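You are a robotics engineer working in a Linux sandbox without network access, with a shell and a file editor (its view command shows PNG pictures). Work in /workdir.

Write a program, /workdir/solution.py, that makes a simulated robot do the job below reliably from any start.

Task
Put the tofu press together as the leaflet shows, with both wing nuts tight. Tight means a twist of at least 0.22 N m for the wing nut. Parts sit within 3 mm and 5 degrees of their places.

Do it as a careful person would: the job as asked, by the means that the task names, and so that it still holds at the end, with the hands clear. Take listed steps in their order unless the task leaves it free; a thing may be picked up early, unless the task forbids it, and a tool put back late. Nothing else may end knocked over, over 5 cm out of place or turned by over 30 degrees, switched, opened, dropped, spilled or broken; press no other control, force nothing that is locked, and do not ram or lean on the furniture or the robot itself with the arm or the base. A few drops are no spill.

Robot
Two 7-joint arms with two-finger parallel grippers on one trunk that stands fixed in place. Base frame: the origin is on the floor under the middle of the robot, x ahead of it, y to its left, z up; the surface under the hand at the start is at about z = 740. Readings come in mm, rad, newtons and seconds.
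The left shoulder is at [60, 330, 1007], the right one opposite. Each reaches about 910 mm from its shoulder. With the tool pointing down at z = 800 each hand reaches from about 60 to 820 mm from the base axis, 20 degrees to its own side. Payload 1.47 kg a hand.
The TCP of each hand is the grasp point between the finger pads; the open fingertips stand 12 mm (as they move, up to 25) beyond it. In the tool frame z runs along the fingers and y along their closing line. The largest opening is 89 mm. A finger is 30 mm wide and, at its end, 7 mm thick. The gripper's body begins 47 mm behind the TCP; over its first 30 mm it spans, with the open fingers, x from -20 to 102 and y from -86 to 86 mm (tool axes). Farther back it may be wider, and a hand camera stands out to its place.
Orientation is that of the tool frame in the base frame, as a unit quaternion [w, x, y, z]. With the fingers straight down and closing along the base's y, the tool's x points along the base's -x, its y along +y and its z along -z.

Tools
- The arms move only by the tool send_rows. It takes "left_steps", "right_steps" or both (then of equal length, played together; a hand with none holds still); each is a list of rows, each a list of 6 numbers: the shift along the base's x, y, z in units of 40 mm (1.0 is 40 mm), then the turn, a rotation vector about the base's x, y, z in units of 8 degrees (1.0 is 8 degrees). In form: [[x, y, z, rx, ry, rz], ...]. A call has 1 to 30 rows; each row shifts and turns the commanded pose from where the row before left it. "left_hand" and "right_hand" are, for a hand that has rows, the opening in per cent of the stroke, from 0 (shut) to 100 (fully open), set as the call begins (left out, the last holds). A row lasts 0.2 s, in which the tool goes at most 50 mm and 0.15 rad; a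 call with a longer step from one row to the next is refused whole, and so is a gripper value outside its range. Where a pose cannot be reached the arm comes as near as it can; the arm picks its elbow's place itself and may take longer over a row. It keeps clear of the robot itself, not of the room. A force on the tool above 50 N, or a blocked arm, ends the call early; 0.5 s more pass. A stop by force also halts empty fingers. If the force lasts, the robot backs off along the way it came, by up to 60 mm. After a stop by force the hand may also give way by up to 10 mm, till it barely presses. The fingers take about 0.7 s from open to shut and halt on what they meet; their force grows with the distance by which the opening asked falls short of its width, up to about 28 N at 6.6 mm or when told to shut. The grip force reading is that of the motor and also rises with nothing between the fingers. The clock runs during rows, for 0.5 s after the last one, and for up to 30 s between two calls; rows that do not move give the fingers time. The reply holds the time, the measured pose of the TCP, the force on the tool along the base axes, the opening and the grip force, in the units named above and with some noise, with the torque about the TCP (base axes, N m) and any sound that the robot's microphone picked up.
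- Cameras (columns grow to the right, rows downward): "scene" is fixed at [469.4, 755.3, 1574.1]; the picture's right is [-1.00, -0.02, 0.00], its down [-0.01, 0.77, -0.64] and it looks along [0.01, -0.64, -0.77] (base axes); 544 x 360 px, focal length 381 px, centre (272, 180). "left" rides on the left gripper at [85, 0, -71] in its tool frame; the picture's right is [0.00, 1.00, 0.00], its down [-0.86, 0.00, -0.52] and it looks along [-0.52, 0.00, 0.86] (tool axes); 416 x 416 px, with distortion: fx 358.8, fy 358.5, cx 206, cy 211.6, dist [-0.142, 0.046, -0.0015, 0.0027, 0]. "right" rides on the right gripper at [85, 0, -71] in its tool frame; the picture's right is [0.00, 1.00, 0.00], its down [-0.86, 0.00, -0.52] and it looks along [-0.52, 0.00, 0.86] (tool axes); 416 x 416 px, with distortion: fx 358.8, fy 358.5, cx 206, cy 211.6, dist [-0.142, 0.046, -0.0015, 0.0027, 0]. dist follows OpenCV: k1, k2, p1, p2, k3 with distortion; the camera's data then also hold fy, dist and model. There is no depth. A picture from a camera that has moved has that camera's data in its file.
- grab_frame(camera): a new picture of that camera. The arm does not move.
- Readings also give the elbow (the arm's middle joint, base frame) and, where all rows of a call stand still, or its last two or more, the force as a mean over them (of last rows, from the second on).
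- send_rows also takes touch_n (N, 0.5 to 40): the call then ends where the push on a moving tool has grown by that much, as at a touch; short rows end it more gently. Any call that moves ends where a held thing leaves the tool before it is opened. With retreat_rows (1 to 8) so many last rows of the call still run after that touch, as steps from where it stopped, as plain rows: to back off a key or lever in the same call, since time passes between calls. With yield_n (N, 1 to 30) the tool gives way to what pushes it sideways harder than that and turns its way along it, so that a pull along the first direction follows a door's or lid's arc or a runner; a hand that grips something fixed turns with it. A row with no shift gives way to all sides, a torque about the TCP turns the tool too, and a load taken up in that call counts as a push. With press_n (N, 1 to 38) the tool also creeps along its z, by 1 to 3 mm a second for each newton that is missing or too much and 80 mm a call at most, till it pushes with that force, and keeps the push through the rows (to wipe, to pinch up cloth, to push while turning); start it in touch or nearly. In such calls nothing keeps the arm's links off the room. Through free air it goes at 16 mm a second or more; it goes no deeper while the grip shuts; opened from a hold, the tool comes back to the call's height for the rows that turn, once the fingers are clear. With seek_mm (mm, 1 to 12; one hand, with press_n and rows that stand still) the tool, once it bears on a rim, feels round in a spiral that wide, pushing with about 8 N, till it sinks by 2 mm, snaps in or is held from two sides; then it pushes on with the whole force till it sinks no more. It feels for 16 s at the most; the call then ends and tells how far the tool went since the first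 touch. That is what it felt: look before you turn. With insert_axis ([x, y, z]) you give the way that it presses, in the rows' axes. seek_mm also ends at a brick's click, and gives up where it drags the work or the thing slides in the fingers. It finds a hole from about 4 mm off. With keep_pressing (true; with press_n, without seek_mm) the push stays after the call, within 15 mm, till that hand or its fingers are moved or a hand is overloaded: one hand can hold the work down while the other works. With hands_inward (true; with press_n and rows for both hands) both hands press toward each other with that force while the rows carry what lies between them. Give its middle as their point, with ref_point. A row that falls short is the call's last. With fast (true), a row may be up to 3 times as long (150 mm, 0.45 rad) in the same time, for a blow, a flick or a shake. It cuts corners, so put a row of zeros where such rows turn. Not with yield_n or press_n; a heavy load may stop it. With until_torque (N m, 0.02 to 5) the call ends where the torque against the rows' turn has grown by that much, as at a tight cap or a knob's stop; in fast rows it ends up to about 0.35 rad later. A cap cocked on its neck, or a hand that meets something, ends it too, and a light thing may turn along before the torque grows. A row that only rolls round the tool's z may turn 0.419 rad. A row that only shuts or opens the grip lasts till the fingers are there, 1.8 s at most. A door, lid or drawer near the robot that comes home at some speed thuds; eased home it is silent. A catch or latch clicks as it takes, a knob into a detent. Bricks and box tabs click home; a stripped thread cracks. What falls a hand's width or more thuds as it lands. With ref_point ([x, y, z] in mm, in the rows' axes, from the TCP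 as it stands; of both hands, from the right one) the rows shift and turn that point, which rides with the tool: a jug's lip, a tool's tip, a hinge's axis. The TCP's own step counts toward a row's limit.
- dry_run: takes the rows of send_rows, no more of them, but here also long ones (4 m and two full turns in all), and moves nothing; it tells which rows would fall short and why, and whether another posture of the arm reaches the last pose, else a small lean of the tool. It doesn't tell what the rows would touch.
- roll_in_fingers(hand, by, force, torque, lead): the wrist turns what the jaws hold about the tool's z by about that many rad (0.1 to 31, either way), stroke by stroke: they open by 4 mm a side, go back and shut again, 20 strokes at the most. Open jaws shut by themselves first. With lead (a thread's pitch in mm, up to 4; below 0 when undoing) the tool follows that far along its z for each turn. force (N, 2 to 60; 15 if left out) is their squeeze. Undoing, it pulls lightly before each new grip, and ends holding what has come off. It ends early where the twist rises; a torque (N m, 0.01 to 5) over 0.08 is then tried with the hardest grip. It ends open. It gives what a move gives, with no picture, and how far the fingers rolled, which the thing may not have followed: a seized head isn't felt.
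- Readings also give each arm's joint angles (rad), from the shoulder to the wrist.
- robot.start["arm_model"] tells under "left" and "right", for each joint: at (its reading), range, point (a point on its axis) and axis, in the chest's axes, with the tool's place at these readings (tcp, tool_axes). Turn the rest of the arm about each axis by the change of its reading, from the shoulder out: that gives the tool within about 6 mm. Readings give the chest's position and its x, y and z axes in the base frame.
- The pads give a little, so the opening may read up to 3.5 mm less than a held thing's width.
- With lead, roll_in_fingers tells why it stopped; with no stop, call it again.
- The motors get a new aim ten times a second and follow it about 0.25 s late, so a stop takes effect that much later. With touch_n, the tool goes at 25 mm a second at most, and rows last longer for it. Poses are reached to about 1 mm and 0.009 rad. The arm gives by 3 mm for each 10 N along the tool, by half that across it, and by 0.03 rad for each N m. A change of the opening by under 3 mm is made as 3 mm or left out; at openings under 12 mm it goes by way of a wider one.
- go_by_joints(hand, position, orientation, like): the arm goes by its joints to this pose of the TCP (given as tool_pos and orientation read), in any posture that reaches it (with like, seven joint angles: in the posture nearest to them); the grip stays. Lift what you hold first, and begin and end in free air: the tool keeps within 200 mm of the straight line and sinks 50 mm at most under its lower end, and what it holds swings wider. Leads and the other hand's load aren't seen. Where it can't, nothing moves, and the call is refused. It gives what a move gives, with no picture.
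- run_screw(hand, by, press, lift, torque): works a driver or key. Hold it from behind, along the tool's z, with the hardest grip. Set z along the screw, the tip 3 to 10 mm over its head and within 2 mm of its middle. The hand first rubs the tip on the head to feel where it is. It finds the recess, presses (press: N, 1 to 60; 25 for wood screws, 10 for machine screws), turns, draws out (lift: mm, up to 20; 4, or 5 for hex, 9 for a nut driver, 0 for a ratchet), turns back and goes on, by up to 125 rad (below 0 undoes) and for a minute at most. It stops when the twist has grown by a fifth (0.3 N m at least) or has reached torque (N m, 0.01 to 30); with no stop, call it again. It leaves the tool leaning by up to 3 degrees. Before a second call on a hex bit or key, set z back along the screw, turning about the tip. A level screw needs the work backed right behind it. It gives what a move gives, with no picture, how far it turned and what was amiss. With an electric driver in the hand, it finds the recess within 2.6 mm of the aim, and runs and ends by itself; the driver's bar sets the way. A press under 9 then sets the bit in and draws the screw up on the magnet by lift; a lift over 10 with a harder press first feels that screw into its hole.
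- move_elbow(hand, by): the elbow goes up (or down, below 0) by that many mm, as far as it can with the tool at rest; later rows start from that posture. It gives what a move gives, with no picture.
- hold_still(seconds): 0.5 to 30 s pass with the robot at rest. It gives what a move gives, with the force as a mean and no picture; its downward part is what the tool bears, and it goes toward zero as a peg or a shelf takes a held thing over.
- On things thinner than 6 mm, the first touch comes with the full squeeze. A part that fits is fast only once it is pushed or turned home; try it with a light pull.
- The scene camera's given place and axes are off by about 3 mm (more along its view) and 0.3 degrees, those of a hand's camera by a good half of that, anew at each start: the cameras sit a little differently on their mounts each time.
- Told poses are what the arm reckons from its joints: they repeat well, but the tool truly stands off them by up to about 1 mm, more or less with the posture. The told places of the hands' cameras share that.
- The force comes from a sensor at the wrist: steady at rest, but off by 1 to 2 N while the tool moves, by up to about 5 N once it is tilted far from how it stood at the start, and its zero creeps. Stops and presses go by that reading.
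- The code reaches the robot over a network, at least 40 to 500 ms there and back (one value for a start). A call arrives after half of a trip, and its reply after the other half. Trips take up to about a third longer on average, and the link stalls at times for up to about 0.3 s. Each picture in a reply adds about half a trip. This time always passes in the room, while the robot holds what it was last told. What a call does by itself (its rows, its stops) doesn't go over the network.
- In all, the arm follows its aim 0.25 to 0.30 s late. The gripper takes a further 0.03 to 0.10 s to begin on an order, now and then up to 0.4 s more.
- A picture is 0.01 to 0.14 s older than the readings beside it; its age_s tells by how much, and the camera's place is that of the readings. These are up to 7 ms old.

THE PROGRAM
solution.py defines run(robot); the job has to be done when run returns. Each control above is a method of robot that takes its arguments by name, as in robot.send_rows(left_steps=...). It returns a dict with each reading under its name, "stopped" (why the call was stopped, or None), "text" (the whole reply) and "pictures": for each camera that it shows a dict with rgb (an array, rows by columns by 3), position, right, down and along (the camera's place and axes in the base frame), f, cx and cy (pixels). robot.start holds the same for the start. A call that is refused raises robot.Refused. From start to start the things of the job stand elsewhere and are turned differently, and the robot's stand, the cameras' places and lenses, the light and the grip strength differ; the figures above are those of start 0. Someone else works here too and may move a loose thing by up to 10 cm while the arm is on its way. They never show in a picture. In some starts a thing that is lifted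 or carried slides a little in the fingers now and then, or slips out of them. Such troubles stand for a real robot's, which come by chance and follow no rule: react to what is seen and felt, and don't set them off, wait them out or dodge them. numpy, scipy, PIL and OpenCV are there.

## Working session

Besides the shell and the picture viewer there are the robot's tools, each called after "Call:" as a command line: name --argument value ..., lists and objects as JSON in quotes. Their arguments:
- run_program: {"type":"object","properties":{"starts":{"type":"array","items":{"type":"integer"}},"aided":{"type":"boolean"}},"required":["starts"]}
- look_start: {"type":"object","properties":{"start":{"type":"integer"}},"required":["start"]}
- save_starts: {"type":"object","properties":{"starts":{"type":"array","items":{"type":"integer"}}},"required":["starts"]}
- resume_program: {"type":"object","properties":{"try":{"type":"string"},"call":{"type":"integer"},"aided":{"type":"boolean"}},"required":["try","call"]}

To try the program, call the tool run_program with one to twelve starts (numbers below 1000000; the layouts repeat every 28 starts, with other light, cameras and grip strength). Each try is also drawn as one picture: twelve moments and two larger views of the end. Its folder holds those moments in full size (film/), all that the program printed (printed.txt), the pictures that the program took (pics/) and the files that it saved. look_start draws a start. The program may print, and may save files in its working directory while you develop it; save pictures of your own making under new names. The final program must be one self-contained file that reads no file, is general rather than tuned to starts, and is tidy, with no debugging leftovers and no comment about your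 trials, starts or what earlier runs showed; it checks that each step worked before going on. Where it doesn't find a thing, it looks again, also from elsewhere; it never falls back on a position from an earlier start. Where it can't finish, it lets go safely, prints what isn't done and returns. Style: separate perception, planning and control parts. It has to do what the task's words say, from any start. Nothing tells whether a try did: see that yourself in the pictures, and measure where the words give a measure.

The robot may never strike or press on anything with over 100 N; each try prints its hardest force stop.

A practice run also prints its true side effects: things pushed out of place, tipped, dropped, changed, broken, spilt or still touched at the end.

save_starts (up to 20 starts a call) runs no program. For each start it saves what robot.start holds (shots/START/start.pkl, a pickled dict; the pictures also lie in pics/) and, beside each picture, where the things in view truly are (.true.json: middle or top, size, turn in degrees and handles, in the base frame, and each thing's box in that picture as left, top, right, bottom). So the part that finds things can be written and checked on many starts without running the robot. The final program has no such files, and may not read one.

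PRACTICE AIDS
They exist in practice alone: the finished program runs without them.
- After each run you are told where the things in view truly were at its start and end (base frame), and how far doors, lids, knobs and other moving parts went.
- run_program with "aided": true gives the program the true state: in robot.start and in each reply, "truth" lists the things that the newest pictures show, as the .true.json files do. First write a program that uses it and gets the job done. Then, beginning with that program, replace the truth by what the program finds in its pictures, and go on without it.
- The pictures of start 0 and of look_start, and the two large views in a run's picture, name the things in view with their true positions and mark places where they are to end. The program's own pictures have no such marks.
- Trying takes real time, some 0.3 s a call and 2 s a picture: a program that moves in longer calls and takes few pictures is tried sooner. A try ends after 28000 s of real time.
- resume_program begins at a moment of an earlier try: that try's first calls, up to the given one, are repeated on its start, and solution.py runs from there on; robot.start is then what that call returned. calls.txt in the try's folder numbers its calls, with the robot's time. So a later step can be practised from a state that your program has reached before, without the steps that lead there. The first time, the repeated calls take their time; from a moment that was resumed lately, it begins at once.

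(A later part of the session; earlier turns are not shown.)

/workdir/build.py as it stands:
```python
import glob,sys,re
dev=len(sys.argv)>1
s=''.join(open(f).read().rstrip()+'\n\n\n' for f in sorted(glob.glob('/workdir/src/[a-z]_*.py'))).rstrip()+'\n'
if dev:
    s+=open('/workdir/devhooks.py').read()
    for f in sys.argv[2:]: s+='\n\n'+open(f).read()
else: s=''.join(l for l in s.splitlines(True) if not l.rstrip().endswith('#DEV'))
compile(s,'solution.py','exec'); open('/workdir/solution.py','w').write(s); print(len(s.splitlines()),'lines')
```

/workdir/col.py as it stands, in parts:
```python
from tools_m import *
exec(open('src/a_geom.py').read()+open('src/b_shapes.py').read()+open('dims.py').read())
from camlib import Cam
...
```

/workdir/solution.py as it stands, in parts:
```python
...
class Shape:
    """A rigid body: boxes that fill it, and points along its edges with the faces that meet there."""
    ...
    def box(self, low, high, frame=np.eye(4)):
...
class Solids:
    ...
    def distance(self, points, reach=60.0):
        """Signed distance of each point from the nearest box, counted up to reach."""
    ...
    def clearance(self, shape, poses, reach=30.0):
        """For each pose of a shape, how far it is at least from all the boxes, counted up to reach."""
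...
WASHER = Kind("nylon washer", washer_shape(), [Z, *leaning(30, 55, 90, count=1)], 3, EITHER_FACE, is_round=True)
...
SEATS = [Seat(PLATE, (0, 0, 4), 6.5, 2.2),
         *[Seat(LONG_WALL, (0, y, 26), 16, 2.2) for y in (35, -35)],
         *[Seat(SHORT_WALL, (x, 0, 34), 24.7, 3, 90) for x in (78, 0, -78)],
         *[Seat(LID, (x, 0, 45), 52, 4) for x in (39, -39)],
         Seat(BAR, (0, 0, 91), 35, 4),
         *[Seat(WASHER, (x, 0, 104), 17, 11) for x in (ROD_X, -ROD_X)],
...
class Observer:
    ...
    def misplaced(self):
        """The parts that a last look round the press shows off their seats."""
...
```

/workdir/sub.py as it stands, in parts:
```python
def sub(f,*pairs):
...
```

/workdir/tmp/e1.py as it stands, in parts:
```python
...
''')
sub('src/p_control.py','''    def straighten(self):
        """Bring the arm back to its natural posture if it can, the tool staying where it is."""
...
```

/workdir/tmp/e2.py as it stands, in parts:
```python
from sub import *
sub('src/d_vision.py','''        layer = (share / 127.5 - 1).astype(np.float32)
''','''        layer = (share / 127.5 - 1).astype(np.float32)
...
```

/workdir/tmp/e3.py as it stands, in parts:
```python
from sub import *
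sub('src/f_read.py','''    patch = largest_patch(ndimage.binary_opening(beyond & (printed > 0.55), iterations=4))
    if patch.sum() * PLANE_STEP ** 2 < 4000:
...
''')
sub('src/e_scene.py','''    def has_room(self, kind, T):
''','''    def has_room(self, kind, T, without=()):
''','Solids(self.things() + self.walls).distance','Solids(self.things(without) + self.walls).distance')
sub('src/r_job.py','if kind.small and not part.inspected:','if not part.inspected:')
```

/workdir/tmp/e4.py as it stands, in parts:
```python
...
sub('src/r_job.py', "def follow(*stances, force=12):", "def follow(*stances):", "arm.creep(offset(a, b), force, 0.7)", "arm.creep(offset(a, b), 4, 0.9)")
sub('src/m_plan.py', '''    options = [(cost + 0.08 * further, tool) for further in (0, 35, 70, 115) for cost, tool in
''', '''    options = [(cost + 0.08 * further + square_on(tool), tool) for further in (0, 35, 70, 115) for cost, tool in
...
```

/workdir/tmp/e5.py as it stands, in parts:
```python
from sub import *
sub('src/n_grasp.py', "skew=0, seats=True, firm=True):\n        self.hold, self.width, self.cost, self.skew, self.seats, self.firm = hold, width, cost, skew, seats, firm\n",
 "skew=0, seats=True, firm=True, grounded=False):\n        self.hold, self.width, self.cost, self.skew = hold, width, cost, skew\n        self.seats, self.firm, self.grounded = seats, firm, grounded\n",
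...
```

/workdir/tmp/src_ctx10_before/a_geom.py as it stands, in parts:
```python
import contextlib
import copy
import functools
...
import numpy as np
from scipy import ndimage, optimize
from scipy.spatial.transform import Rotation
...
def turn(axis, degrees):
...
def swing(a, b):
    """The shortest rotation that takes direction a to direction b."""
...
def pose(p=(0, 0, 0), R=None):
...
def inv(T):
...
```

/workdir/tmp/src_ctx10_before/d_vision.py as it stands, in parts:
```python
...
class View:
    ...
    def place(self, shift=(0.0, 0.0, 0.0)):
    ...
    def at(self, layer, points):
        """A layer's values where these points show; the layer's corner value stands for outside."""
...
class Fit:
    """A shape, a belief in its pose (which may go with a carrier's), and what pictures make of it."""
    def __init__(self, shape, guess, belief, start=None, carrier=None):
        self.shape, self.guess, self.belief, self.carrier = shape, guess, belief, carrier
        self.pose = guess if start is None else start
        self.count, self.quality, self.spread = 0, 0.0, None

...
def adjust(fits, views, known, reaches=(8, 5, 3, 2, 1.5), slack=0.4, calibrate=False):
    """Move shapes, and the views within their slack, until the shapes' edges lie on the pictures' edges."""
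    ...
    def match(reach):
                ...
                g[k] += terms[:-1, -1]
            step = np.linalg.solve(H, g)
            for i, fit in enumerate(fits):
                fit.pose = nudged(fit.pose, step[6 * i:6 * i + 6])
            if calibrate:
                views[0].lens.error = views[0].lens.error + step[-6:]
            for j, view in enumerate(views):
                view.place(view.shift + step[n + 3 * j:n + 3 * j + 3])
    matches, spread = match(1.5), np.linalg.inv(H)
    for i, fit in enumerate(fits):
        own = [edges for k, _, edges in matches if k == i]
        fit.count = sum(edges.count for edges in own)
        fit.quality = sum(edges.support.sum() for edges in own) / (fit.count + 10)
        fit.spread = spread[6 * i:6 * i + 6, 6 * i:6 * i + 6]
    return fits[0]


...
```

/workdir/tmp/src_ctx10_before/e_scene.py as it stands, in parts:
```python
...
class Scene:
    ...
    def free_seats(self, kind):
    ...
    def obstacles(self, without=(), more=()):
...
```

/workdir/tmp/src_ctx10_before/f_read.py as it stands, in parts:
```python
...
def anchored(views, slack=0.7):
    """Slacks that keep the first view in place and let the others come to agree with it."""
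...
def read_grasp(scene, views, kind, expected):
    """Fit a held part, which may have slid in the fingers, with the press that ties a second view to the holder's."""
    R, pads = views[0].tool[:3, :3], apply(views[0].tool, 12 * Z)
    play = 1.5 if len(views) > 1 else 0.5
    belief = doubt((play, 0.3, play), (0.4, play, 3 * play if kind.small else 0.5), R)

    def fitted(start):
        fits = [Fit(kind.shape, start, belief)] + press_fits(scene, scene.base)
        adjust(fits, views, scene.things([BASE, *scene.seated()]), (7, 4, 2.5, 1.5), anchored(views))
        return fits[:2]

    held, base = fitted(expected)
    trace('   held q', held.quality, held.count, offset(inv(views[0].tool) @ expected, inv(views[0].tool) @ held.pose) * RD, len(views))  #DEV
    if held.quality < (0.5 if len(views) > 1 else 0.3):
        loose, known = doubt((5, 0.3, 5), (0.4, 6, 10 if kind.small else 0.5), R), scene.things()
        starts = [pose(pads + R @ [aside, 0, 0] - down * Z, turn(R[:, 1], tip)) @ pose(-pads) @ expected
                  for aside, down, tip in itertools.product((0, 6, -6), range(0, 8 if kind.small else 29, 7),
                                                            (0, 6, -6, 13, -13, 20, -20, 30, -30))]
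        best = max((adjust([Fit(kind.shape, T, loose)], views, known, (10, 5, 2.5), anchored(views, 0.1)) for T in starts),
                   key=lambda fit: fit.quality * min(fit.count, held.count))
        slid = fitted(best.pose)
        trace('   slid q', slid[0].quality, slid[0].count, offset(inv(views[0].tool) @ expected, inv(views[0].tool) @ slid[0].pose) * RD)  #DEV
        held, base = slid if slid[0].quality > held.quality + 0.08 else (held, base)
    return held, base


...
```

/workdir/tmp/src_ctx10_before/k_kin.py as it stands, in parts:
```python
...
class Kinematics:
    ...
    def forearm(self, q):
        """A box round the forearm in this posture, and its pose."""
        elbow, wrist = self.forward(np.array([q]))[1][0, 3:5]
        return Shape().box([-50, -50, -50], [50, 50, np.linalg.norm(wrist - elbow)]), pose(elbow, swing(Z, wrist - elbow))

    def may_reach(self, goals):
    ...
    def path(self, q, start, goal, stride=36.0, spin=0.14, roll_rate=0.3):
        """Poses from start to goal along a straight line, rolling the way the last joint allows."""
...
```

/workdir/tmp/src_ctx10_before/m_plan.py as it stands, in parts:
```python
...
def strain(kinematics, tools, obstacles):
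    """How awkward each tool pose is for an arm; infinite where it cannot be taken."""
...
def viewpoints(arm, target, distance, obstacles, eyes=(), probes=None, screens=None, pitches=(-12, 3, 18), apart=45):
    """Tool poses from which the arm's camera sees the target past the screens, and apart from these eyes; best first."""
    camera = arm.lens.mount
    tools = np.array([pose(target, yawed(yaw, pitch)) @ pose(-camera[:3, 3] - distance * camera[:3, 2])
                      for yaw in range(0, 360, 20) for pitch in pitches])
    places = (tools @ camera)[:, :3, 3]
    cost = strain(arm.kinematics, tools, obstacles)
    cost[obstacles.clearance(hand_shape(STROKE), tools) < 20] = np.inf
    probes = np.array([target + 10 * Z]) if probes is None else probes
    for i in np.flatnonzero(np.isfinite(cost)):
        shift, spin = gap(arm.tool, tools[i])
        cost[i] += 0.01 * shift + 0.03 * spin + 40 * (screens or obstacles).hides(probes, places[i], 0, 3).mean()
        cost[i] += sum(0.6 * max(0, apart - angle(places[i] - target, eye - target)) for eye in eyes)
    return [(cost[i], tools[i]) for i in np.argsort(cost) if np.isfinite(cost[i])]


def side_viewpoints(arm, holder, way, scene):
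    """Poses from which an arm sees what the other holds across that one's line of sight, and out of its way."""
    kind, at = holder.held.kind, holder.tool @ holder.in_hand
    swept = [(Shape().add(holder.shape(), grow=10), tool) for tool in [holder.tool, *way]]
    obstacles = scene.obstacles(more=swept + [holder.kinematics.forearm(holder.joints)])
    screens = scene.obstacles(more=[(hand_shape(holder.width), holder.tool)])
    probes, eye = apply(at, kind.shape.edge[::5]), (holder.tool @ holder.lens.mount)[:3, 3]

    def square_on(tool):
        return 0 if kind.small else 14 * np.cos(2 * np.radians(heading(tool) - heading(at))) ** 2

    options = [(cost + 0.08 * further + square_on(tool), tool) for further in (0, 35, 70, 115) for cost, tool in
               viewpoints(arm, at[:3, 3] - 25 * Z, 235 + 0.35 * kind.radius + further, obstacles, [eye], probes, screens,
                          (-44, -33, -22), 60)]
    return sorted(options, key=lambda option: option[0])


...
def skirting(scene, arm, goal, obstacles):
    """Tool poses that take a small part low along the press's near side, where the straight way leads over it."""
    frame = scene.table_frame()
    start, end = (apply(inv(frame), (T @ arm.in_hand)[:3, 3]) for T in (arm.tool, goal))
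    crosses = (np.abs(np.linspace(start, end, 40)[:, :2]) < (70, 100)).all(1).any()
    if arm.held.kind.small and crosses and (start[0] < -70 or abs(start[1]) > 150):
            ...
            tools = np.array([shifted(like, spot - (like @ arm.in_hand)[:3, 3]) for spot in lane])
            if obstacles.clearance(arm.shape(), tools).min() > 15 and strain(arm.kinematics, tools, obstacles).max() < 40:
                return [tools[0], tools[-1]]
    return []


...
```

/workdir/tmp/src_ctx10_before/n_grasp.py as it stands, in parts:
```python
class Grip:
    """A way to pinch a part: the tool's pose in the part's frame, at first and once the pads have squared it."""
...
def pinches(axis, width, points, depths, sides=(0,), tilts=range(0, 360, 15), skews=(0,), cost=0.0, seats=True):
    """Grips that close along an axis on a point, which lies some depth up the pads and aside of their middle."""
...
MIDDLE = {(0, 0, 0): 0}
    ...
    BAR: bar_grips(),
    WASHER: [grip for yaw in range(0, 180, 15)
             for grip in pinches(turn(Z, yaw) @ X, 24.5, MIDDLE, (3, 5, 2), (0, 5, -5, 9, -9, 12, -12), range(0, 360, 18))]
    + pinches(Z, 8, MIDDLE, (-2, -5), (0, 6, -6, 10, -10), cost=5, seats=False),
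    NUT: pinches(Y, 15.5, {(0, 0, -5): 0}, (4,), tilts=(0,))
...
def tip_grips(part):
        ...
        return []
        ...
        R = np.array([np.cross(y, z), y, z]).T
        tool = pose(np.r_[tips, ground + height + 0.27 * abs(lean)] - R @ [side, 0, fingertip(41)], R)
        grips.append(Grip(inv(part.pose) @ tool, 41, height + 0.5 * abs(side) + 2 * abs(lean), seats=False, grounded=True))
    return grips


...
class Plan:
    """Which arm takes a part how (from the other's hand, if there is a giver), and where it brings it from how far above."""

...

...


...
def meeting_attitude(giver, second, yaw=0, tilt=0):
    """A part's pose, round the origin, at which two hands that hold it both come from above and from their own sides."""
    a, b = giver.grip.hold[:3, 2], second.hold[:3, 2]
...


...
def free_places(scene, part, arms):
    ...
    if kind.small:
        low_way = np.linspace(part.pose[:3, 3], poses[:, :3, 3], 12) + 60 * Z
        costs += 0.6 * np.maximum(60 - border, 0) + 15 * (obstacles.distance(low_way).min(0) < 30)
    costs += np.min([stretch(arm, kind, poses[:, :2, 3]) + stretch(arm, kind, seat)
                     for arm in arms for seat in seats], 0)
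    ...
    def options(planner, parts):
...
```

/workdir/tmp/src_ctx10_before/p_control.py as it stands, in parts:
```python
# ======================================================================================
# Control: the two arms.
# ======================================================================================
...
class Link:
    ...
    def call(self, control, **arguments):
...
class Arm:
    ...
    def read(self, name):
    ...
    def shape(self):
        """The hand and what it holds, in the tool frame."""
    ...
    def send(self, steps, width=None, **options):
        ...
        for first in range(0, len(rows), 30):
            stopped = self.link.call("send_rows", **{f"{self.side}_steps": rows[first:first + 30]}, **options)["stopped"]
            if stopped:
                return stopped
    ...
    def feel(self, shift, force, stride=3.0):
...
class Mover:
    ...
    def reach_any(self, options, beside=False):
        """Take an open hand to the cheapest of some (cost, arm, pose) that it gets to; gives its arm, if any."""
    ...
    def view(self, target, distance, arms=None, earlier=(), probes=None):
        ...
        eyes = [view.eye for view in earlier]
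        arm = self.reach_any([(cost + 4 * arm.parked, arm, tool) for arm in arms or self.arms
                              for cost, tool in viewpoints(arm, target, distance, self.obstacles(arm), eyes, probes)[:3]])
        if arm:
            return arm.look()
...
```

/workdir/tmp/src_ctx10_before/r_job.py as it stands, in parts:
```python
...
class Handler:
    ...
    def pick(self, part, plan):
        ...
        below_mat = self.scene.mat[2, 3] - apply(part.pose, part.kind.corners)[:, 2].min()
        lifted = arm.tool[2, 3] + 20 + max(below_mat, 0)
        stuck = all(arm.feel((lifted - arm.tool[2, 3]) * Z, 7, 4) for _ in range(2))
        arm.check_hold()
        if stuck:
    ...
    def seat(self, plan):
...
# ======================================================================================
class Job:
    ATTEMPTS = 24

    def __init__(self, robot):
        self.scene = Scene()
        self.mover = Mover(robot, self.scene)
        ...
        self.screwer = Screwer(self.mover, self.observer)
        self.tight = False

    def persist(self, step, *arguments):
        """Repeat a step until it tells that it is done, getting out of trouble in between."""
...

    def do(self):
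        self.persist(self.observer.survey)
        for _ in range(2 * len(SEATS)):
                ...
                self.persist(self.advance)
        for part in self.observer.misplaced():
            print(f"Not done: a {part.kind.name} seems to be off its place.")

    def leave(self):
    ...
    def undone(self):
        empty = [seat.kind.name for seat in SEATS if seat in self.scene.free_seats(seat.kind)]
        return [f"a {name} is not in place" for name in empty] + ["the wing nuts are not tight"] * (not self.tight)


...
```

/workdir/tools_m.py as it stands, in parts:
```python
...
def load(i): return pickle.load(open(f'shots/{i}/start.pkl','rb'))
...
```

```bash
cd /workdir && cat > tmp/tidy10.py <<'EOF'
import sys; sys.path.insert(0,'/workdir')
from sub import sub, cut
BAR='# '+'='*86+'\n'
sub('src/a_geom.py',
 'import contextlib\n', '''"""Puts a tofu press together with two arms and tightens its wing nuts.

The cameras on the hands find the parts by fitting models of them to the edges in the pictures.  Each part is taken,
lined up over its seat by sight, let in by feel, and seen on its seat before the next one follows: the drain plate,
the long walls, the short walls, the lids, the bar, the washers and the wing nuts.
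"""
import contextlib
''',
 'from scipy import ndimage, optimize', 'from scipy import ndimage')
sub('src/d_vision.py',
 'self.count, self.quality, self.spread = 0, 0.0, None', 'self.count, self.quality, self.purity = 0, 0.0, 0.0',
 '    matches, spread = match(1.5), np.linalg.inv(H)\n', '    matches = match(1.5)\n',
 '        fit.spread = spread[6 * i:6 * i + 6, 6 * i:6 * i + 6]\n', '')
s=open('src/e_scene.py').read()
open('src/e_scene.py','w').write(BAR+'# Perception: what is known of the scene, and how it is read from views.\n'+BAR+s)
sub('src/f_read.py',
 '''        best = max((adjust([Fit(kind.shape, T, loose)], views, known, (10, 5, 2.5), anchored(views, 0.1)) for T in starts),
                   key=lambda fit: fit.quality * min(fit.count, held.count))
        slid = fitted(best.pose)
''','''        rough = [adjust([Fit(kind.shape, T, loose)], views, known, (10, 5, 2.5), anchored(views, 0.1)) for T in starts]
        slid = fitted(max(rough, key=lambda fit: fit.quality * min(fit.count, held.count)).pose)
''')
sub('src/k_kin.py',
 '''        return Shape().box([-50, -50, -50], [50, 50, np.linalg.norm(wrist - elbow)]), pose(elbow, swing(Z, wrist - elbow))
''','''        box = Shape().box([-50, -50, -50], [50, 50, np.linalg.norm(wrist - elbow)])
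        return box, pose(elbow, swing(Z, wrist - elbow))
''')
sub('src/m_plan.py',
 '"""Tool poses from which the arm\'s camera sees the target past the screens, and apart from these eyes; best first."""',
 '"""Tool poses from which the arm\'s camera sees the target past the screens, apart from these eyes; best first."""',
 '''               viewpoints(arm, at[:3, 3] - 25 * Z, 235 + 0.35 * kind.radius + further, obstacles, [eye], probes, screens,
                          (-44, -33, -22), 60)]
''','''               viewpoints(arm, at[:3, 3] - 25 * Z, 235 + 0.35 * kind.radius + further, obstacles, [eye], probes,
                          screens, (-44, -33, -22), 60)]
''',
 '''            if obstacles.clearance(arm.shape(), tools).min() > 15 and strain(arm.kinematics, tools, obstacles).max() < 40:
''','''            free = obstacles.clearance(arm.shape(), tools).min() > 15
            if free and strain(arm.kinematics, tools, obstacles).max() < 40:
''')
sub('src/n_grasp.py',
 '''    WASHER: [grip for yaw in range(0, 180, 15)
             for grip in pinches(turn(Z, yaw) @ X, 24.5, MIDDLE, (3, 5, 2), (0, 5, -5, 9, -9, 12, -12), range(0, 360, 18))]
''','''    WASHER: [grip for yaw in range(0, 180, 15) for grip in
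             pinches(turn(Z, yaw) @ X, 24.5, MIDDLE, (3, 5, 2), (0, 5, -5, 9, -9, 12, -12), range(0, 360, 18))]
''',
 '''        grips.append(Grip(inv(part.pose) @ tool, 41, height + 0.5 * abs(side) + 2 * abs(lean), seats=False, grounded=True))
''','''        cost = height + 0.5 * abs(side) + 2 * abs(lean)
        grips.append(Grip(inv(part.pose) @ tool, 41, cost, seats=False, grounded=True))
''',
 '"""Which arm takes a part how (from the other\'s hand, if there is a giver), and where it brings it from how far above."""',
 '"""Which arm takes a part how (from a giver\'s hand, if there is one), and where it brings it from how high."""',
 '"""A part\'s pose, round the origin, at which two hands that hold it both come from above and from their own sides."""',
 '"""A part\'s pose, round the origin, at which both hands that hold it come from above and from their own sides."""',
 '''        low_way = np.linspace(part.pose[:3, 3], poses[:, :3, 3], 12) + 60 * Z
        costs += 0.6 * np.maximum(60 - border, 0) + 15 * (obstacles.distance(low_way).min(0) < 30)
''','''        way = np.linspace(part.pose[:3, 3], poses[:, :3, 3], 12) + 60 * Z
        costs += 0.6 * np.maximum(60 - border, 0) + 15 * (obstacles.distance(way).min(0) < 30)
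''')
sub('src/p_control.py',
 '# Control: the two arms.', '# Control: the two arms, and the looking and handling that is done with them.',
 '''            stopped = self.link.call("send_rows", **{f"{self.side}_steps": rows[first:first + 30]}, **options)["stopped"]
''','''            options[f"{self.side}_steps"] = rows[first:first + 30]
            stopped = self.link.call("send_rows", **options)["stopped"]
''',
 '''        arm = self.reach_any([(cost + 4 * arm.parked, arm, tool) for arm in arms or self.arms
                              for cost, tool in viewpoints(arm, target, distance, self.obstacles(arm), eyes, probes)[:3]])
''','''        arm = self.reach_any([(cost + 4 * arm.parked, arm, tool) for arm in arms or self.arms for cost, tool in
                              viewpoints(arm, target, distance, self.obstacles(arm), eyes, probes)[:3]])
''')
sub('src/r_job.py',
 '''        lifted = arm.tool[2, 3] + 20 + max(below_mat, 0)
        stuck = all(arm.feel((lifted - arm.tool[2, 3]) * Z, 7, 4) for _ in range(2))
''','''        height = arm.tool[2, 3] + 20 + max(below_mat, 0)
        stuck = all(arm.feel((height - arm.tool[2, 3]) * Z, 7, 4) for _ in range(2))
''',
 '''class Job:
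    ATTEMPTS = 24
''','''class Job:
    """The order of the work, and what is left of it."""

    ATTEMPTS = 24
''',
 '        self.tight = False\n\n    def persist', '        self.tight, self.misplaced = False, []\n\n    def persist',
 '''    def do(self):
''','''    def look_over(self):
        self.misplaced = self.observer.misplaced()
        return True

    def do(self):
''',
 '''        for part in self.observer.misplaced():
            print(f"Not done: a {part.kind.name} seems to be off its place.")
''','''        self.persist(self.look_over)
''',
 '''        empty = [seat.kind.name for seat in SEATS if seat in self.scene.free_seats(seat.kind)]
        return [f"a {name} is not in place" for name in empty] + ["the wing nuts are not tight"] * (not self.tight)
''','''        empty = [seat for seat in SEATS if seat in self.scene.free_seats(seat.kind)]
        return ([f"a {seat.kind.name} is not in place" for seat in empty]
                + [f"a {part.kind.name} seems to be off its place" for part in self.misplaced]
                + ["the wing nuts are not tight"] * (not self.tight))
''')
EOF
python tmp/tidy10.py && python build.py && awk 'length>120{print FILENAME": "FNR": "length}' solution.py; python -m pyflakes solution.py 2>&1 | head; grep -n "optimize" solution.py; python - <<'EOF'
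import ast,re,collections
src=open('/workdir/solution.py').read()
t=ast.parse(src)
names=[n.name for n in ast.walk(t) if isinstance(n,(ast.FunctionDef,ast.ClassDef))]
for n in t.body:
    if isinstance(n,ast.Assign):
        for x in ast.walk(n.targets[0]):
            if isinstance(x,ast.Name): names.append(x.id)
for n in sorted(set(names)):
    c=len(re.findall(r'\b'+n+r'\b',src))
    if c<=names.count(n) and not n.startswith('__'): print('unused',n)
EOF
```

```text
2634 lines
python3.13: No module named pyflakes
```

```bash
cd /workdir && python build.py dev && python - <<'EOF'
import json,glob
used=[0,1,2,3,7,12,17,18,22,32,35,38,44,48,49,52,55,113,114,116,117,118,119,121,122,125,128,129,132,133,135,136,137,138,139,156,160,188]
for n in range(28):
    fs=glob.glob(f'/workdir/shots/{n}/**/*scene*.true.json',recursive=True)
    d=json.load(open(fs[0]))
    L=d if isinstance(d,list) else d.get('things',d)
    try:
        b=[t for t in L if 'base' in t['name']][0]
        print(n,[round(v) for v in b.get('middle',b.get('top'))],[u for u in used if u%28==n])
    except Exception as e:
        print(n,e,str(d)[:300]); break
EOF
```

```text
2752 lines
0 'NoneType' object is not iterable {'time_s': 0.0, 'things': [{'name': 'drain plate', 'centre': [505.0, 395.0, 765.0], 'size': [166.0, 58.0, 8.0], 'yaw': -90.0, 'tilt': 0, 'foot_top_z': [761.0, 769.0], 'box': [243, 252, 272, 325]}, {'name': 'long wall', 'centre': [595.0, 395.0, 788.0], 'size': [200.0, 10.0, 68.0], 'yaw': -90.0, 'tilt
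```

```bash
cd /workdir && python - <<'EOF'
import json,glob
used=[0,1,2,3,7,12,17,18,22,32,35,38,44,48,49,52,55,113,114,116,117,118,119,121,122,125,128,129,132,133,135,136,137,138,139,156,160,188]
for n in range(28):
    fs=glob.glob(f'/workdir/shots/{n}/**/*scene*.true.json',recursive=True)
    L=json.load(open(fs[0]))['things']
    b=[t for t in L if 'base' in t['name']][0]
    o=[(t['name'][:6],[round(v) for v in t['centre']],t['tilt']) for t in L if any(k in t['name'] for k in('washer','nut'))]
    print(n,[round(v) for v in b['centre']],[u for u in used if u%28==n and u>100], o)
EOF
```

```text
0 [550, 100, 823] [] [('nylon ', [635, 375, 758], 0), ('nylon ', [409, 1, 758], 0), ('wing n', [417, 83, 762], 90), ('wing n', [455, -200, 765], 0)]
1 [450, 150, 823] [113] [('nylon ', [313, 419, 758], 0), ('nylon ', [344, 331, 758], 0), ('wing n', [439, -184, 762], 90), ('wing n', [355, -150, 765], 0)]
2 [650, 0, 823] [114] [('nylon ', [530, 246, 758], 0), ('nylon ', [455, 145, 744], 0), ('wing n', [474, 7, 750], 85), ('wing n', [555, -300, 765], 0)]
3 [550, -50, 823] [] [('nylon ', [397, -60, 758], 0), ('nylon ', [411, 124, 758], 0), ('wing n', [596, -417, 762], 90), ('wing n', [455, -350, 765], 0)]
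4 [600, 0, 823] [116] [('nylon ', [497, -105, 758], 0), ('nylon ', [431, 271, 752], 90), ('wing n', [486, -235, 762], 90), ('wing n', [505, -300, 765], 0)]
5 [600, 150, 823] [117] [('nylon ', [414, 194, 744], 0), ('nylon ', [463, -14, 758], 0), ('wing n', [442, 90, 762], 90), ('wing n', [505, -150, 765], 0)]
6 [500, 50, 823] [118] [('nylon ', [327, 91, 744], 0), ('nylon ', [362, -297, 758], 0), ('wing n', [443, -352, 762], 90), ('wing n', [405, -250, 765], 0)]
7 [500, -50, 823] [119] [('nylon ', [328, -248, 752], 90), ('nylon ', [667, -262, 752], 52), ('wing n', [322, -44, 747], 119), ('wing n', [405, -350, 765], 0)]
8 [450, 50, 823] [] [('nylon ', [299, 177, 758], 0), ('nylon ', [272, 237, 744], 0), ('wing n', [320, -14, 762], 90), ('wing n', [355, -250, 765], 0)]
9 [450, 150, 823] [121] [('nylon ', [270, -29, 744], 180), ('nylon ', [282, 187, 751], 49), ('wing n', [343, 62, 762], 90), ('wing n', [355, -150, 765], 0)]
10 [600, 100, 823] [122] [('nylon ', [485, 432, 758], 0), ('nylon ', [531, -102, 758], 0), ('wing n', [428, -112, 750], 142), ('wing n', [505, -200, 765], 0)]
11 [550, -50, 823] [] [('nylon ', [378, 215, 752], 90), ('nylon ', [398, -306, 758], 0), ('wing n', [392, -174, 762], 90), ('wing n', [455, -350, 765], 0)]
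12 [550, 100, 823] [] [('nylon ', [422, 282, 758], 0), ('nylon ', [391, 89, 758], 0), ('wing n', [439, 59, 762], 90), ('wing n', [455, -200, 765], 0)]
13 [550, 50, 823] [125] [('nylon ', [401, -71, 758], 0), ('nylon ', [427, 177, 758], 0), ('wing n', [382, -145, 751], 70), ('wing n', [455, -250, 765], 0)]
14 [550, 50, 823] [] [('nylon ', [377, -91, 744], 0), ('nylon ', [393, 155, 758], 0), ('wing n', [410, -238, 762], 90), ('wing n', [455, -250, 765], 0)]
15 [450, 100, 823] [] [('nylon ', [328, 42, 758], 0), ('nylon ', [269, -143, 744], 180), ('wing n', [309, -221, 762], 90), ('wing n', [355, -200, 765], 0)]
16 [550, 100, 823] [128, 156] [('nylon ', [723, 103, 744], 0), ('nylon ', [413, 336, 758], 0), ('wing n', [382, -191, 750], 73), ('wing n', [455, -200, 765], 0)]
17 [500, 50, 823] [129] [('nylon ', [381, 188, 758], 0), ('nylon ', [354, 295, 758], 0), ('wing n', [554, -382, 751], 93), ('wing n', [405, -250, 765], 0)]
18 [550, -50, 823] [] [('nylon ', [428, -209, 758], 0), ('nylon ', [435, -65, 758], 0), ('wing n', [400, -299, 762], 90), ('wing n', [455, -350, 765], 0)]
19 [450, 150, 823] [] [('nylon ', [258, 147, 744], 0), ('nylon ', [296, -102, 758], 0), ('wing n', [322, -210, 762], 90), ('wing n', [355, -150, 765], 0)]
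20 [650, 0, 823] [132, 160, 188] [('nylon ', [476, 95, 744], 0), ('nylon ', [662, -215, 758], 0), ('wing n', [621, -347, 762], 90), ('wing n', [555, -300, 765], 0)]
21 [450, 0, 823] [133] [('nylon ', [297, 24, 758], 0), ('nylon ', [282, -65, 752], 56), ('wing n', [623, -333, 748], 90), ('wing n', [355, -300, 765], 0)]
22 [550, 0, 823] [] [('nylon ', [428, -245, 758], 0), ('nylon ', [413, -147, 758], 0), ('wing n', [399, -89, 762], 90), ('wing n', [455, -300, 765], 0)]
23 [500, 150, 823] [135] [('nylon ', [351, 198, 758], 0), ('nylon ', [367, 27, 758], 0), ('wing n', [328, -148, 750], 76), ('wing n', [405, -150, 765], 0)]
24 [400, 100, 823] [136] [('nylon ', [593, 131, 744], 0), ('nylon ', [232, -102, 751], 46), ('wing n', [316, -314, 762], 90), ('wing n', [305, -200, 765], 0)]
25 [500, -50, 823] [137] [('nylon ', [382, 106, 758], 0), ('nylon ', [363, -195, 758], 0), ('wing n', [371, -278, 762], 90), ('wing n', [405, -350, 765], 0)]
26 [550, 50, 823] [138] [('nylon ', [438, -69, 758], 0), ('nylon ', [383, 61, 752], 52), ('wing n', [393, -154, 762], 90), ('wing n', [455, -250, 765], 0)]
27 [500, 50, 823] [139] [('nylon ', [607, -43, 758], 0), ('nylon ', [394, 209, 758], 0), ('wing n', [425, -323, 762], 90), ('wing n', [405, -250, 765], 0)]
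```

Call:
run_program --starts '[123,148,159]'

```text
start 123: the program ran to its end; ended at 2091 s after 835 calls; force stops 0; side effects: none; picture: runs/036_start123/film.png
truly, at the start (base frame, mm): drain plate middle [505.0, 245.0, 765.0], turned -90.0 degrees; long wall middle [595.0, 245.0, 788.0], turned -90.0 degrees; long wall middle [675.0, 245.0, 788.0], turned -90.0 degrees; short wall middle [525.0, -295.0, 780.0], turned -90.0 degrees; short wall middle [600.0, -295.0, 780.0], turned -90.0 degrees; short wall middle [675.0, -295.0, 780.0], turned -90.0 degrees; pressing lid middle [442.0, -445.0, 791.0], turned -108.0 degrees; pressing lid middle [592.0, -492.0, 786.0], turned -172.0 degrees; press bar middle [675.0, -50.0, 763.0], turned -90.0 degrees; nylon washer middle [378.0, 215.0, 752.0], turned -105.0 degrees; nylon washer middle [398.0, -306.0, 758.0], turned 104.0 degrees; wing nut middle [392.0, -174.0, 762.0], turned 9.0 degrees; wing nut middle [455.0, -350.0, 765.0], turned -90.0 degrees; press base middle [550.0, -50.0, 823.0], turned -90.0 degrees; tofu press board middle [550.0, -50.0, 753.0], turned -90.0 degrees
truly, at the end (base frame, mm): drain plate middle [551.0, -52.0, 780.0], turned 89.0 degrees; long wall middle [516.0, -51.0, 802.0], turned -91.0 degrees; long wall middle [586.0, -53.0, 802.0], turned -91.0 degrees; short wall middle [551.0, -52.0, 810.0], turned -2.0 degrees; short wall middle [553.0, 27.0, 810.0], turned 179.0 degrees; short wall middle [549.0, -130.0, 810.0], turned -1.0 degrees; pressing lid middle [551.0, -91.0, 821.0], turned -91.0 degrees; pressing lid middle [551.0, -13.0, 821.0], turned -91.0 degrees; press bar middle [552.0, -52.0, 867.0], turned 89.0 degrees; nylon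 washer middle [554.0, 73.0, 880.0], turned -35.0 degrees; nylon washer middle [549.0, -176.0, 880.0], turned 151.0 degrees; wing nut middle [553.0, 73.0, 895.0], turned -5.0 degrees; wing nut middle [548.0, -177.0, 895.0], turned 127.0 degrees
Trying again: the nylon washer is not where it was.
Trying again: the nylon washer is not where it was.
Trying again: the nylon washer is not where it was.
The press is together and tight.

start 148: the program ran to its end; ended at 1676 s after 707 calls; force stops 0; side effects: none; picture: runs/036_start148/film.png
truly, at the start (base frame, mm): drain plate middle [405.0, 345.0, 765.0], turned -90.0 degrees; long wall middle [495.0, 345.0, 788.0], turned -90.0 degrees; long wall middle [575.0, 345.0, 788.0], turned -90.0 degrees; short wall middle [425.0, -195.0, 780.0], turned -90.0 degrees; short wall middle [500.0, -195.0, 780.0], turned -90.0 degrees; short wall middle [575.0, -195.0, 780.0], turned -90.0 degrees; pressing lid middle [449.0, -359.0, 791.0], turned 73.0 degrees; pressing lid middle [601.0, -312.0, 791.0], turned -175.0 degrees; press bar middle [575.0, 50.0, 763.0], turned -90.0 degrees; nylon washer middle [299.0, 177.0, 758.0], turned -159.0 degrees; nylon washer middle [272.0, 237.0, 744.0], turned -135.0 degrees; wing nut middle [320.0, -14.0, 762.0], turned -112.0 degrees; wing nut middle [355.0, -250.0, 765.0], turned -90.0 degrees; press base middle [450.0, 50.0, 823.0], turned -90.0 degrees; tofu press board middle [450.0, 50.0, 753.0], turned -90.0 degrees; tofu press leaflet middle [767.0, -234.0, 873.0], turned -88.0 degrees
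truly, at the end (base frame, mm): long wall middle [413.0, 49.0, 802.0], turned -90.0 degrees; long wall middle [483.0, 49.0, 802.0], turned -90.0 degrees; short wall middle [448.0, 127.0, 810.0], turned -180.0 degrees; short wall middle [449.0, 49.0, 810.0], turned -180.0 degrees; short wall middle [449.0, -28.0, 810.0], turned 0.0 degrees; pressing lid middle [449.0, 10.0, 821.0], turned 90.0 degrees; pressing lid middle [449.0, 89.0, 821.0], turned -90.0 degrees; press bar middle [448.0, 49.0, 867.0], turned -90.0 degrees; nylon washer middle [447.0, -76.0, 880.0], turned 137.0 degrees; nylon washer middle [448.0, 175.0, 880.0], turned -107.0 degrees; wing nut middle [448.0, -76.0, 895.0], turned 87.0 degrees; wing nut middle [448.0, 174.0, 895.0], turned -42.0 degrees
Trying again: the long wall has slipped out.
Trying again: the pressing lid is not where it was.
The press is together and tight.

start 159: the program ran to its end; ended at 1836 s after 895 calls; force stops 0; side effects: none; picture: runs/036_start159/film.png
truly, at the start (base frame, mm): drain plate middle [405.0, 445.0, 765.0], turned -90.0 degrees; long wall middle [495.0, 445.0, 788.0], turned -90.0 degrees; long wall middle [575.0, 445.0, 788.0], turned -90.0 degrees; short wall middle [425.0, -95.0, 780.0], turned -90.0 degrees; short wall middle [500.0, -95.0, 780.0], turned -90.0 degrees; short wall middle [575.0, -95.0, 780.0], turned -90.0 degrees; pressing lid middle [450.0, -220.0, 791.0], turned -90.0 degrees; pressing lid middle [577.0, -264.0, 791.0], turned 109.0 degrees; press bar middle [575.0, 150.0, 763.0], turned -90.0 degrees; nylon washer middle [258.0, 147.0, 744.0], turned -90.0 degrees; nylon washer middle [296.0, -102.0, 758.0], turned 141.0 degrees; wing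 nut middle [322.0, -210.0, 762.0], turned 159.0 degrees; wing nut middle [355.0, -150.0, 765.0], turned -90.0 degrees; press base middle [450.0, 150.0, 823.0], turned -90.0 degrees; tofu press board middle [450.0, 150.0, 753.0], turned -90.0 degrees
truly, at the end (base frame, mm): drain plate middle [449.0, 148.0, 780.0], turned 90.0 degrees; long wall middle [414.0, 149.0, 802.0], turned -90.0 degrees; long wall middle [484.0, 149.0, 802.0], turned -90.0 degrees; short wall middle [449.0, 149.0, 810.0], turned 0.0 degrees; short wall middle [449.0, 71.0, 810.0], turned -180.0 degrees; short wall middle [450.0, 227.0, 810.0], turned -180.0 degrees; pressing lid middle [450.0, 187.0, 821.0], turned -90.0 degrees; pressing lid middle [449.0, 110.0, 821.0], turned 90.0 degrees; press bar middle [449.0, 149.0, 867.0], turned 90.0 degrees; nylon washer middle [448.0, 24.0, 880.0], turned -107.0 degrees; nylon washer middle [450.0, 273.0, 880.0], turned -42.0 degrees; wing nut middle [449.0, 24.0, 895.0], turned 132.0 degrees; wing nut middle [449.0, 274.0, 895.0], turned 53.0 degrees; press base middle [449.0, 149.0, 823.0], turned -90.0 degrees; tofu press board middle [450.0, 150.0, 753.0], turned -90.0 degrees
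Trying again: the fingers closed to 0 mm on the pressing lid.
Trying again: the press bar has slipped out.
Trying again: the wing nut has slipped out.
Trying again: the wing nut has slipped out.
The press is together and tight.
```

```bash
cd /workdir; cat tr.sh; grep -n "TROUBLE\|SEAT\|DOWN\|SOUND\|STOP" runs/036_start123/trace.txt | cut -c1-220
```

```text
#!/bin/bash
# tr.sh run from to [grep -v pattern]
awk -v a=${2:-0} -v b=${3:-99999} '$1+0>=a && $1+0<=b || $1!~/^[0-9]+$/' runs/$1/trace.txt | grep -v "${4:-follow\|found\|twist\|above\|at part\|press q\|review}" | sed 's/  */ /g' | cut -c1-165
16:31 drain plate SEAT left cost 7.7 [505.3 244.0 765.1] tilt 0.59 lean 0.59 0.06 w 58 skew 0 firm True to [550.1 -50.1 779.7] 0.06
27:59 long wall SEAT left cost 2.2 [595.4 244.1 787.6] tilt 0.21 lean 0.21 0.14 w 10 skew 0 firm True to [515.7 -50.2 801.4] 0.14
41:88 long wall SEAT left cost 3.5 [675.6 244.2 787.6] tilt 0.21 lean 0.21 0.16 w 10 skew 0 firm True to [585.8 -50.6 801.7] 0.16
57:118 short wall SEAT right cost 1.2 [524.9 -294.4 779.7] tilt 0.12 lean 0.12 0.15 w 10 skew 0 firm True to [550.7 -50.8 809.8] 0.15
68:146 short wall SEAT right cost 15.3 [600.0 -294.4 779.7] tilt 0.17 lean 30.0 30.0 w 10 skew 0 firm True to [549.5 28.6 809.4] 0.09
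79:170 short wall SEAT right cost 17.8 [675.1 -294.3 779.8] tilt 0.18 lean 30.0 30.0 w 10 skew 0 firm True to [550.0 -127.6 810.0] 0.07
90:199 pressing lid SEAT right cost 1.1 [442.1 -444.5 790.9] tilt 0.11 lean 0.11 0.01 w 20 skew 0 firm True to [549.5 -88.4 821.0] 0.01
101:226 pressing lid SEAT right cost 5.6 [591.6 -491.1 786.3] tilt 19.5 lean 19.5 0.05 w 20 skew 0 firm True to [549.5 -10.6 820.7] 0.05
113:254 press bar SEAT right cost 6.5 [675.2 -50.5 762.7] tilt 0.56 lean 0.56 0.13 w 30 skew 0 firm True to [549.7 -49.4 866.8] 0.13
127:302 TROUBLE the nylon washer is not where it was
128:304 nylon washer SEAT right cost 11.3 [397.7 -305.3 757.7] tilt 0.09 lean 0.09 0.03 w 24.5 skew 0 firm True to [549.4 -174.8 879.9] 0.03
147:372 nylon washer DOWN right cost 42.1 [378.5 214.3 751.8] tilt 89.2 lean 37.5 9.0 w 24.5 skew 0 firm True to [476.1 248.9 765.2] 45.0
152:389 TROUBLE the nylon washer is not where it was
159:432 nylon washer DOWN right cost 42.7 [378.5 214.4 751.6] tilt 89.1 lean 37.6 9.0 w 24.5 skew 0 firm True to [476.1 248.9 765.2] 45.0
162:444 TROUBLE the nylon washer is not where it was
170:488 nylon washer DOWN right cost 41.7 [378.5 214.5 751.8] tilt 89.3 lean 37.3 9.0 w 24.5 skew 0 firm True to [476.1 248.9 765.2] 45.0
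177:517 nylon washer SEAT left cost 11.5 [473.0 245.4 757.8] tilt 0.04 lean 0.04 0.00 w 24.5 skew 0 firm True to [549.6 75.3 879.8] 0.00
194:556 wing nut SEAT right cost 5.6 [454.5 -349.1 764.6] tilt 0.16 lean 0.16 0.04 w 15.5 skew 0 firm True to [550.6 -175.6 894.7] 0.04
220:629 wing nut DOWN right cost 71.5 [393.6 -173.3 761.5] tilt 89.8 lean 1.6 59.8 w 41 skew 0 firm True to [476.1 248.9 766.9] 30.0
227:665 wing nut SEAT left cost 5.6 [472.7 248.7 764.8] tilt 0.02 lean 0.02 0.05 w 15.5 skew 0 firm True to [549.6 75.5 894.6] 0.05
263:777    STOP stopped in row 6 (left hand): the torque grew by the amount asked; the commanded pose is now the measured one
282:806    STOP stopped in row 4 (right hand): the torque grew by the amount asked; the commanded pose is now the measured one
289:818    STOP stopped in row 3 (left hand): the torque grew by the amount asked; the commanded pose is now the measured one
```

```bash
cd /workdir && for r in 148 159; do echo == $r; grep -n "TROUBLE\|SEAT\|DOWN\|SOUND\|STOP" runs/036_start$r/trace.txt | grep -v "torque grew" | cut -c1-220; done
```

```text
== 148
16:29 drain plate SEAT left cost 9.7 [404.2 345.4 764.5] tilt 0.96 lean 0.96 0.00 w 58 skew 0 firm True to [449.6 49.8 779.5] 0.00
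27:55 long wall SEAT left cost 0.02 [494.3 345.3 787.5] tilt 0.02 lean 0.02 0.05 w 10 skew 0 firm True to [414.1 50.4 801.5] 0.05
42:87 long wall SEAT left cost 1.1 [574.3 345.4 787.5] tilt 0.05 lean 0.05 0.05 w 10 skew 0 firm True to [484.2 50.3 801.6] 0.05
46:96    STOP stopped in row 4 (left hand): the held thing left the tool; the commanded pose is now the measured one
47:96 TROUBLE the long wall has slipped out
50:110 long wall SEAT left cost 3.1 [574.5 345.5 787.6] tilt 0.05 lean 0.05 0.05 w 10 skew 0 firm True to [484.2 50.3 801.6] 0.05
67:137 short wall SEAT right cost 0.96 [499.9 -195.9 779.6] tilt 0.03 lean 0.03 0.11 w 10 skew 0 firm True to [449.3 50.2 809.7] 0.11
79:161 short wall SEAT right cost 14.4 [575.0 -195.9 779.6] tilt 0.14 lean 30.0 30.0 w 10 skew 0 firm True to [450.3 -28.8 810.1] 0.05
90:188 short wall SEAT right cost 17.8 [424.7 -195.8 779.6] tilt 0.17 lean 15.0 15.0 w 10 skew 0 firm True to [450.2 127.6 809.9] 0.04
104:216 pressing lid SEAT right cost 0.91 [448.9 -360.0 790.6] tilt 0.14 lean 0.14 0.06 w 20 skew 0 firm True to [450.5 10.4 820.9] 0.06
116:241 pressing lid SEAT right cost 2.2 [601.1 -313.0 790.6] tilt 0.14 lean 0.14 0.10 w 20 skew 0 firm True to [450.1 88.3 821.0] 0.10
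120:251 TROUBLE the pressing lid is not where it was
122:259 pressing lid SEAT right cost 1.7 [539.0 -309.9 790.6] tilt 0.11 lean 0.11 0.10 w 20 skew 0 firm True to [450.1 88.3 821.0] 0.10
134:283 press bar SEAT left cost 4.8 [574.6 49.8 762.6] tilt 0.51 lean 0.51 0.09 w 30 skew 0 firm True to [450.3 49.1 867.0] 0.09
147:327 nylon washer SEAT right cost 11.7 [298.4 177.3 757.6] tilt 0.06 lean 0.06 0.07 w 24.5 skew 0 firm True to [449.1 -74.7 879.5] 0.07
161:352 nylon washer SEAT right cost 16.6 [272.0 236.3 743.5] tilt 0.06 lean 0.06 0.07 w 24.5 skew 0 firm True to [449.9 174.3 879.3] 0.07
175:396 wing nut SEAT left cost 6.5 [354.8 -250.5 764.5] tilt 0.03 lean 0.03 0.13 w 15.5 skew 0 firm True to [450.4 174.5 894.7] 0.13
202:466 wing nut DOWN right cost 73.1 [319.6 -11.8 761.3] tilt 90.0 lean 1.6 60.0 w 41 skew 0 firm True to [524.9 -190.0 766.8] 30.0
213:503 wing nut SEAT right cost 6.9 [517.5 -191.7 764.7] tilt 0.04 lean 0.04 0.01 w 15.5 skew 0 firm True to [449.4 -74.6 895.0] 0.01
== 159
17:30 drain plate SEAT left cost 8.8 [404.8 444.3 764.8] tilt 1.1 lean 1.1 0.02 w 58 skew 0 firm True to [450.3 149.5 779.5] 0.02
28:53 long wall SEAT left cost 0.02 [494.9 444.2 787.6] tilt 0.04 lean 0.04 0.03 w 10 skew 0 firm True to [414.7 149.4 801.8] 0.03
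42:82 long wall SEAT left cost 0.78 [574.8 444.2 787.7] tilt 0.08 lean 0.08 0.03 w 10 skew 0 firm True to [484.9 149.3 801.6] 0.03
61:113 short wall SEAT left cost 0.99 [425.7 -95.2 779.5] tilt 0.03 lean 0.03 0.03 w 10 skew 0 firm True to [449.8 148.9 810.1] 0.03
72:141 short wall SEAT right cost 13.4 [500.7 -95.1 779.5] tilt 0.14 lean 30.0 30.0 w 10 skew 0 firm True to [449.4 71.2 810.0] 0.01
83:170 short wall SEAT left cost 15.4 [575.7 -95.1 779.5] tilt 0.03 lean 30.0 30.0 w 10 skew 0 firm True to [450.7 228.1 809.8] 0.05
94:198 pressing lid SEAT right cost 1.5 [451.1 -220.2 790.5] tilt 0.14 lean 0.14 0.01 w 20 skew 0 firm True to [449.7 110.3 821.1] 0.01
100:211 TROUBLE the fingers closed to 0 mm on the pressing lid
102:221 pressing lid SEAT right cost 2.2 [578.2 -264.2 790.5] tilt 0.05 lean 0.05 0.01 w 20 skew 0 firm True to [449.7 110.3 821.1] 0.01
113:242 pressing lid SEAT left cost 5.5 [505.8 -188.5 790.5] tilt 0.13 lean 0.13 0.04 w 20 skew 0 firm True to [450.7 189.1 820.7] 0.04
125:269 press bar SEAT left cost 2.9 [575.2 149.5 762.6] tilt 0.38 lean 0.38 0.01 w 30 skew 0 firm True to [449.7 149.3 866.8] 0.01
129:279    STOP stopped in row 5 (left hand): the held thing left the tool; the commanded pose is now the measured one
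130:279 TROUBLE the press bar has slipped out
133:294 press bar SEAT left cost 4.9 [575.5 149.8 762.7] tilt 0.09 lean 0.09 0.01 w 30 skew 0 firm True to [449.7 149.3 866.8] 0.01
147:336 nylon washer SEAT left cost 10.8 [297.0 -102.0 757.5] tilt 0.04 lean 0.04 0.00 w 24.5 skew 0 firm True to [449.4 273.6 880.0] 0.00
161:365 nylon washer SEAT right cost 11.9 [258.9 146.7 743.4] tilt 0.05 lean 0.05 0.06 w 24.5 skew 0 firm True to [449.9 23.7 880.1] 0.06
178:406 wing nut SEAT right cost 5.5 [355.9 -150.2 764.5] tilt 0.01 lean 0.01 0.04 w 15.5 skew 0 firm True to [451.0 24.9 894.8] 0.04
182:415    STOP stopped in row 4 (right hand): the held thing left the tool; the commanded pose is now the measured one
183:415 TROUBLE the wing nut has slipped out
188:430 wing nut DOWN left cost 75.4 [325.0 -210.5 761.4] tilt 90.5 lean 5.3 55.5 w 41 skew 0 firm True to [376.0 -180.6 766.7] 30.0
198:469 wing nut SEAT right cost 5.5 [382.8 -176.5 764.5] tilt 0.08 lean 0.08 0.04 w 15.5 skew 0 firm True to [451.0 24.9 894.8] 0.04
226:534 wing nut DOWN left cost 72.3 [427.9 -92.5 761.5] tilt 91.3 lean 1.6 61.3 w 41 skew 0 firm True to [420.8 -90.5 768.7] 30.0
233:565 wing nut SEAT left cost 7.9 [420.0 -91.8 764.8] tilt 0.03 lean 0.03 0.07 w 15.5 skew 0 firm True to [449.5 274.3 894.6] 0.07
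238:573    STOP stopped in row 6 (left hand): the held thing left the tool; the commanded pose is now the measured one
239:573 TROUBLE the wing nut has slipped out
243:589 wing nut DOWN right cost 72.6 [415.7 -62.4 762.3] tilt 86.8 lean 0.00 18.3 w 24.0 skew 0 firm False to [420.8 -90.5 761.3] 85.0
250:617 wing nut DOWN left cost 58.7 [425.0 -92.1 761.2] tilt 89.8 lean 1.6 59.8 w 41 skew 0 firm True to [420.8 -90.5 766.7] 30.0
258:652 wing nut SEAT left cost 7.8 [417.7 -85.6 764.8] tilt 0.04 lean 0.04 0.07 w 15.5 skew 0 firm True to [449.5 274.3 894.6] 0.07
```

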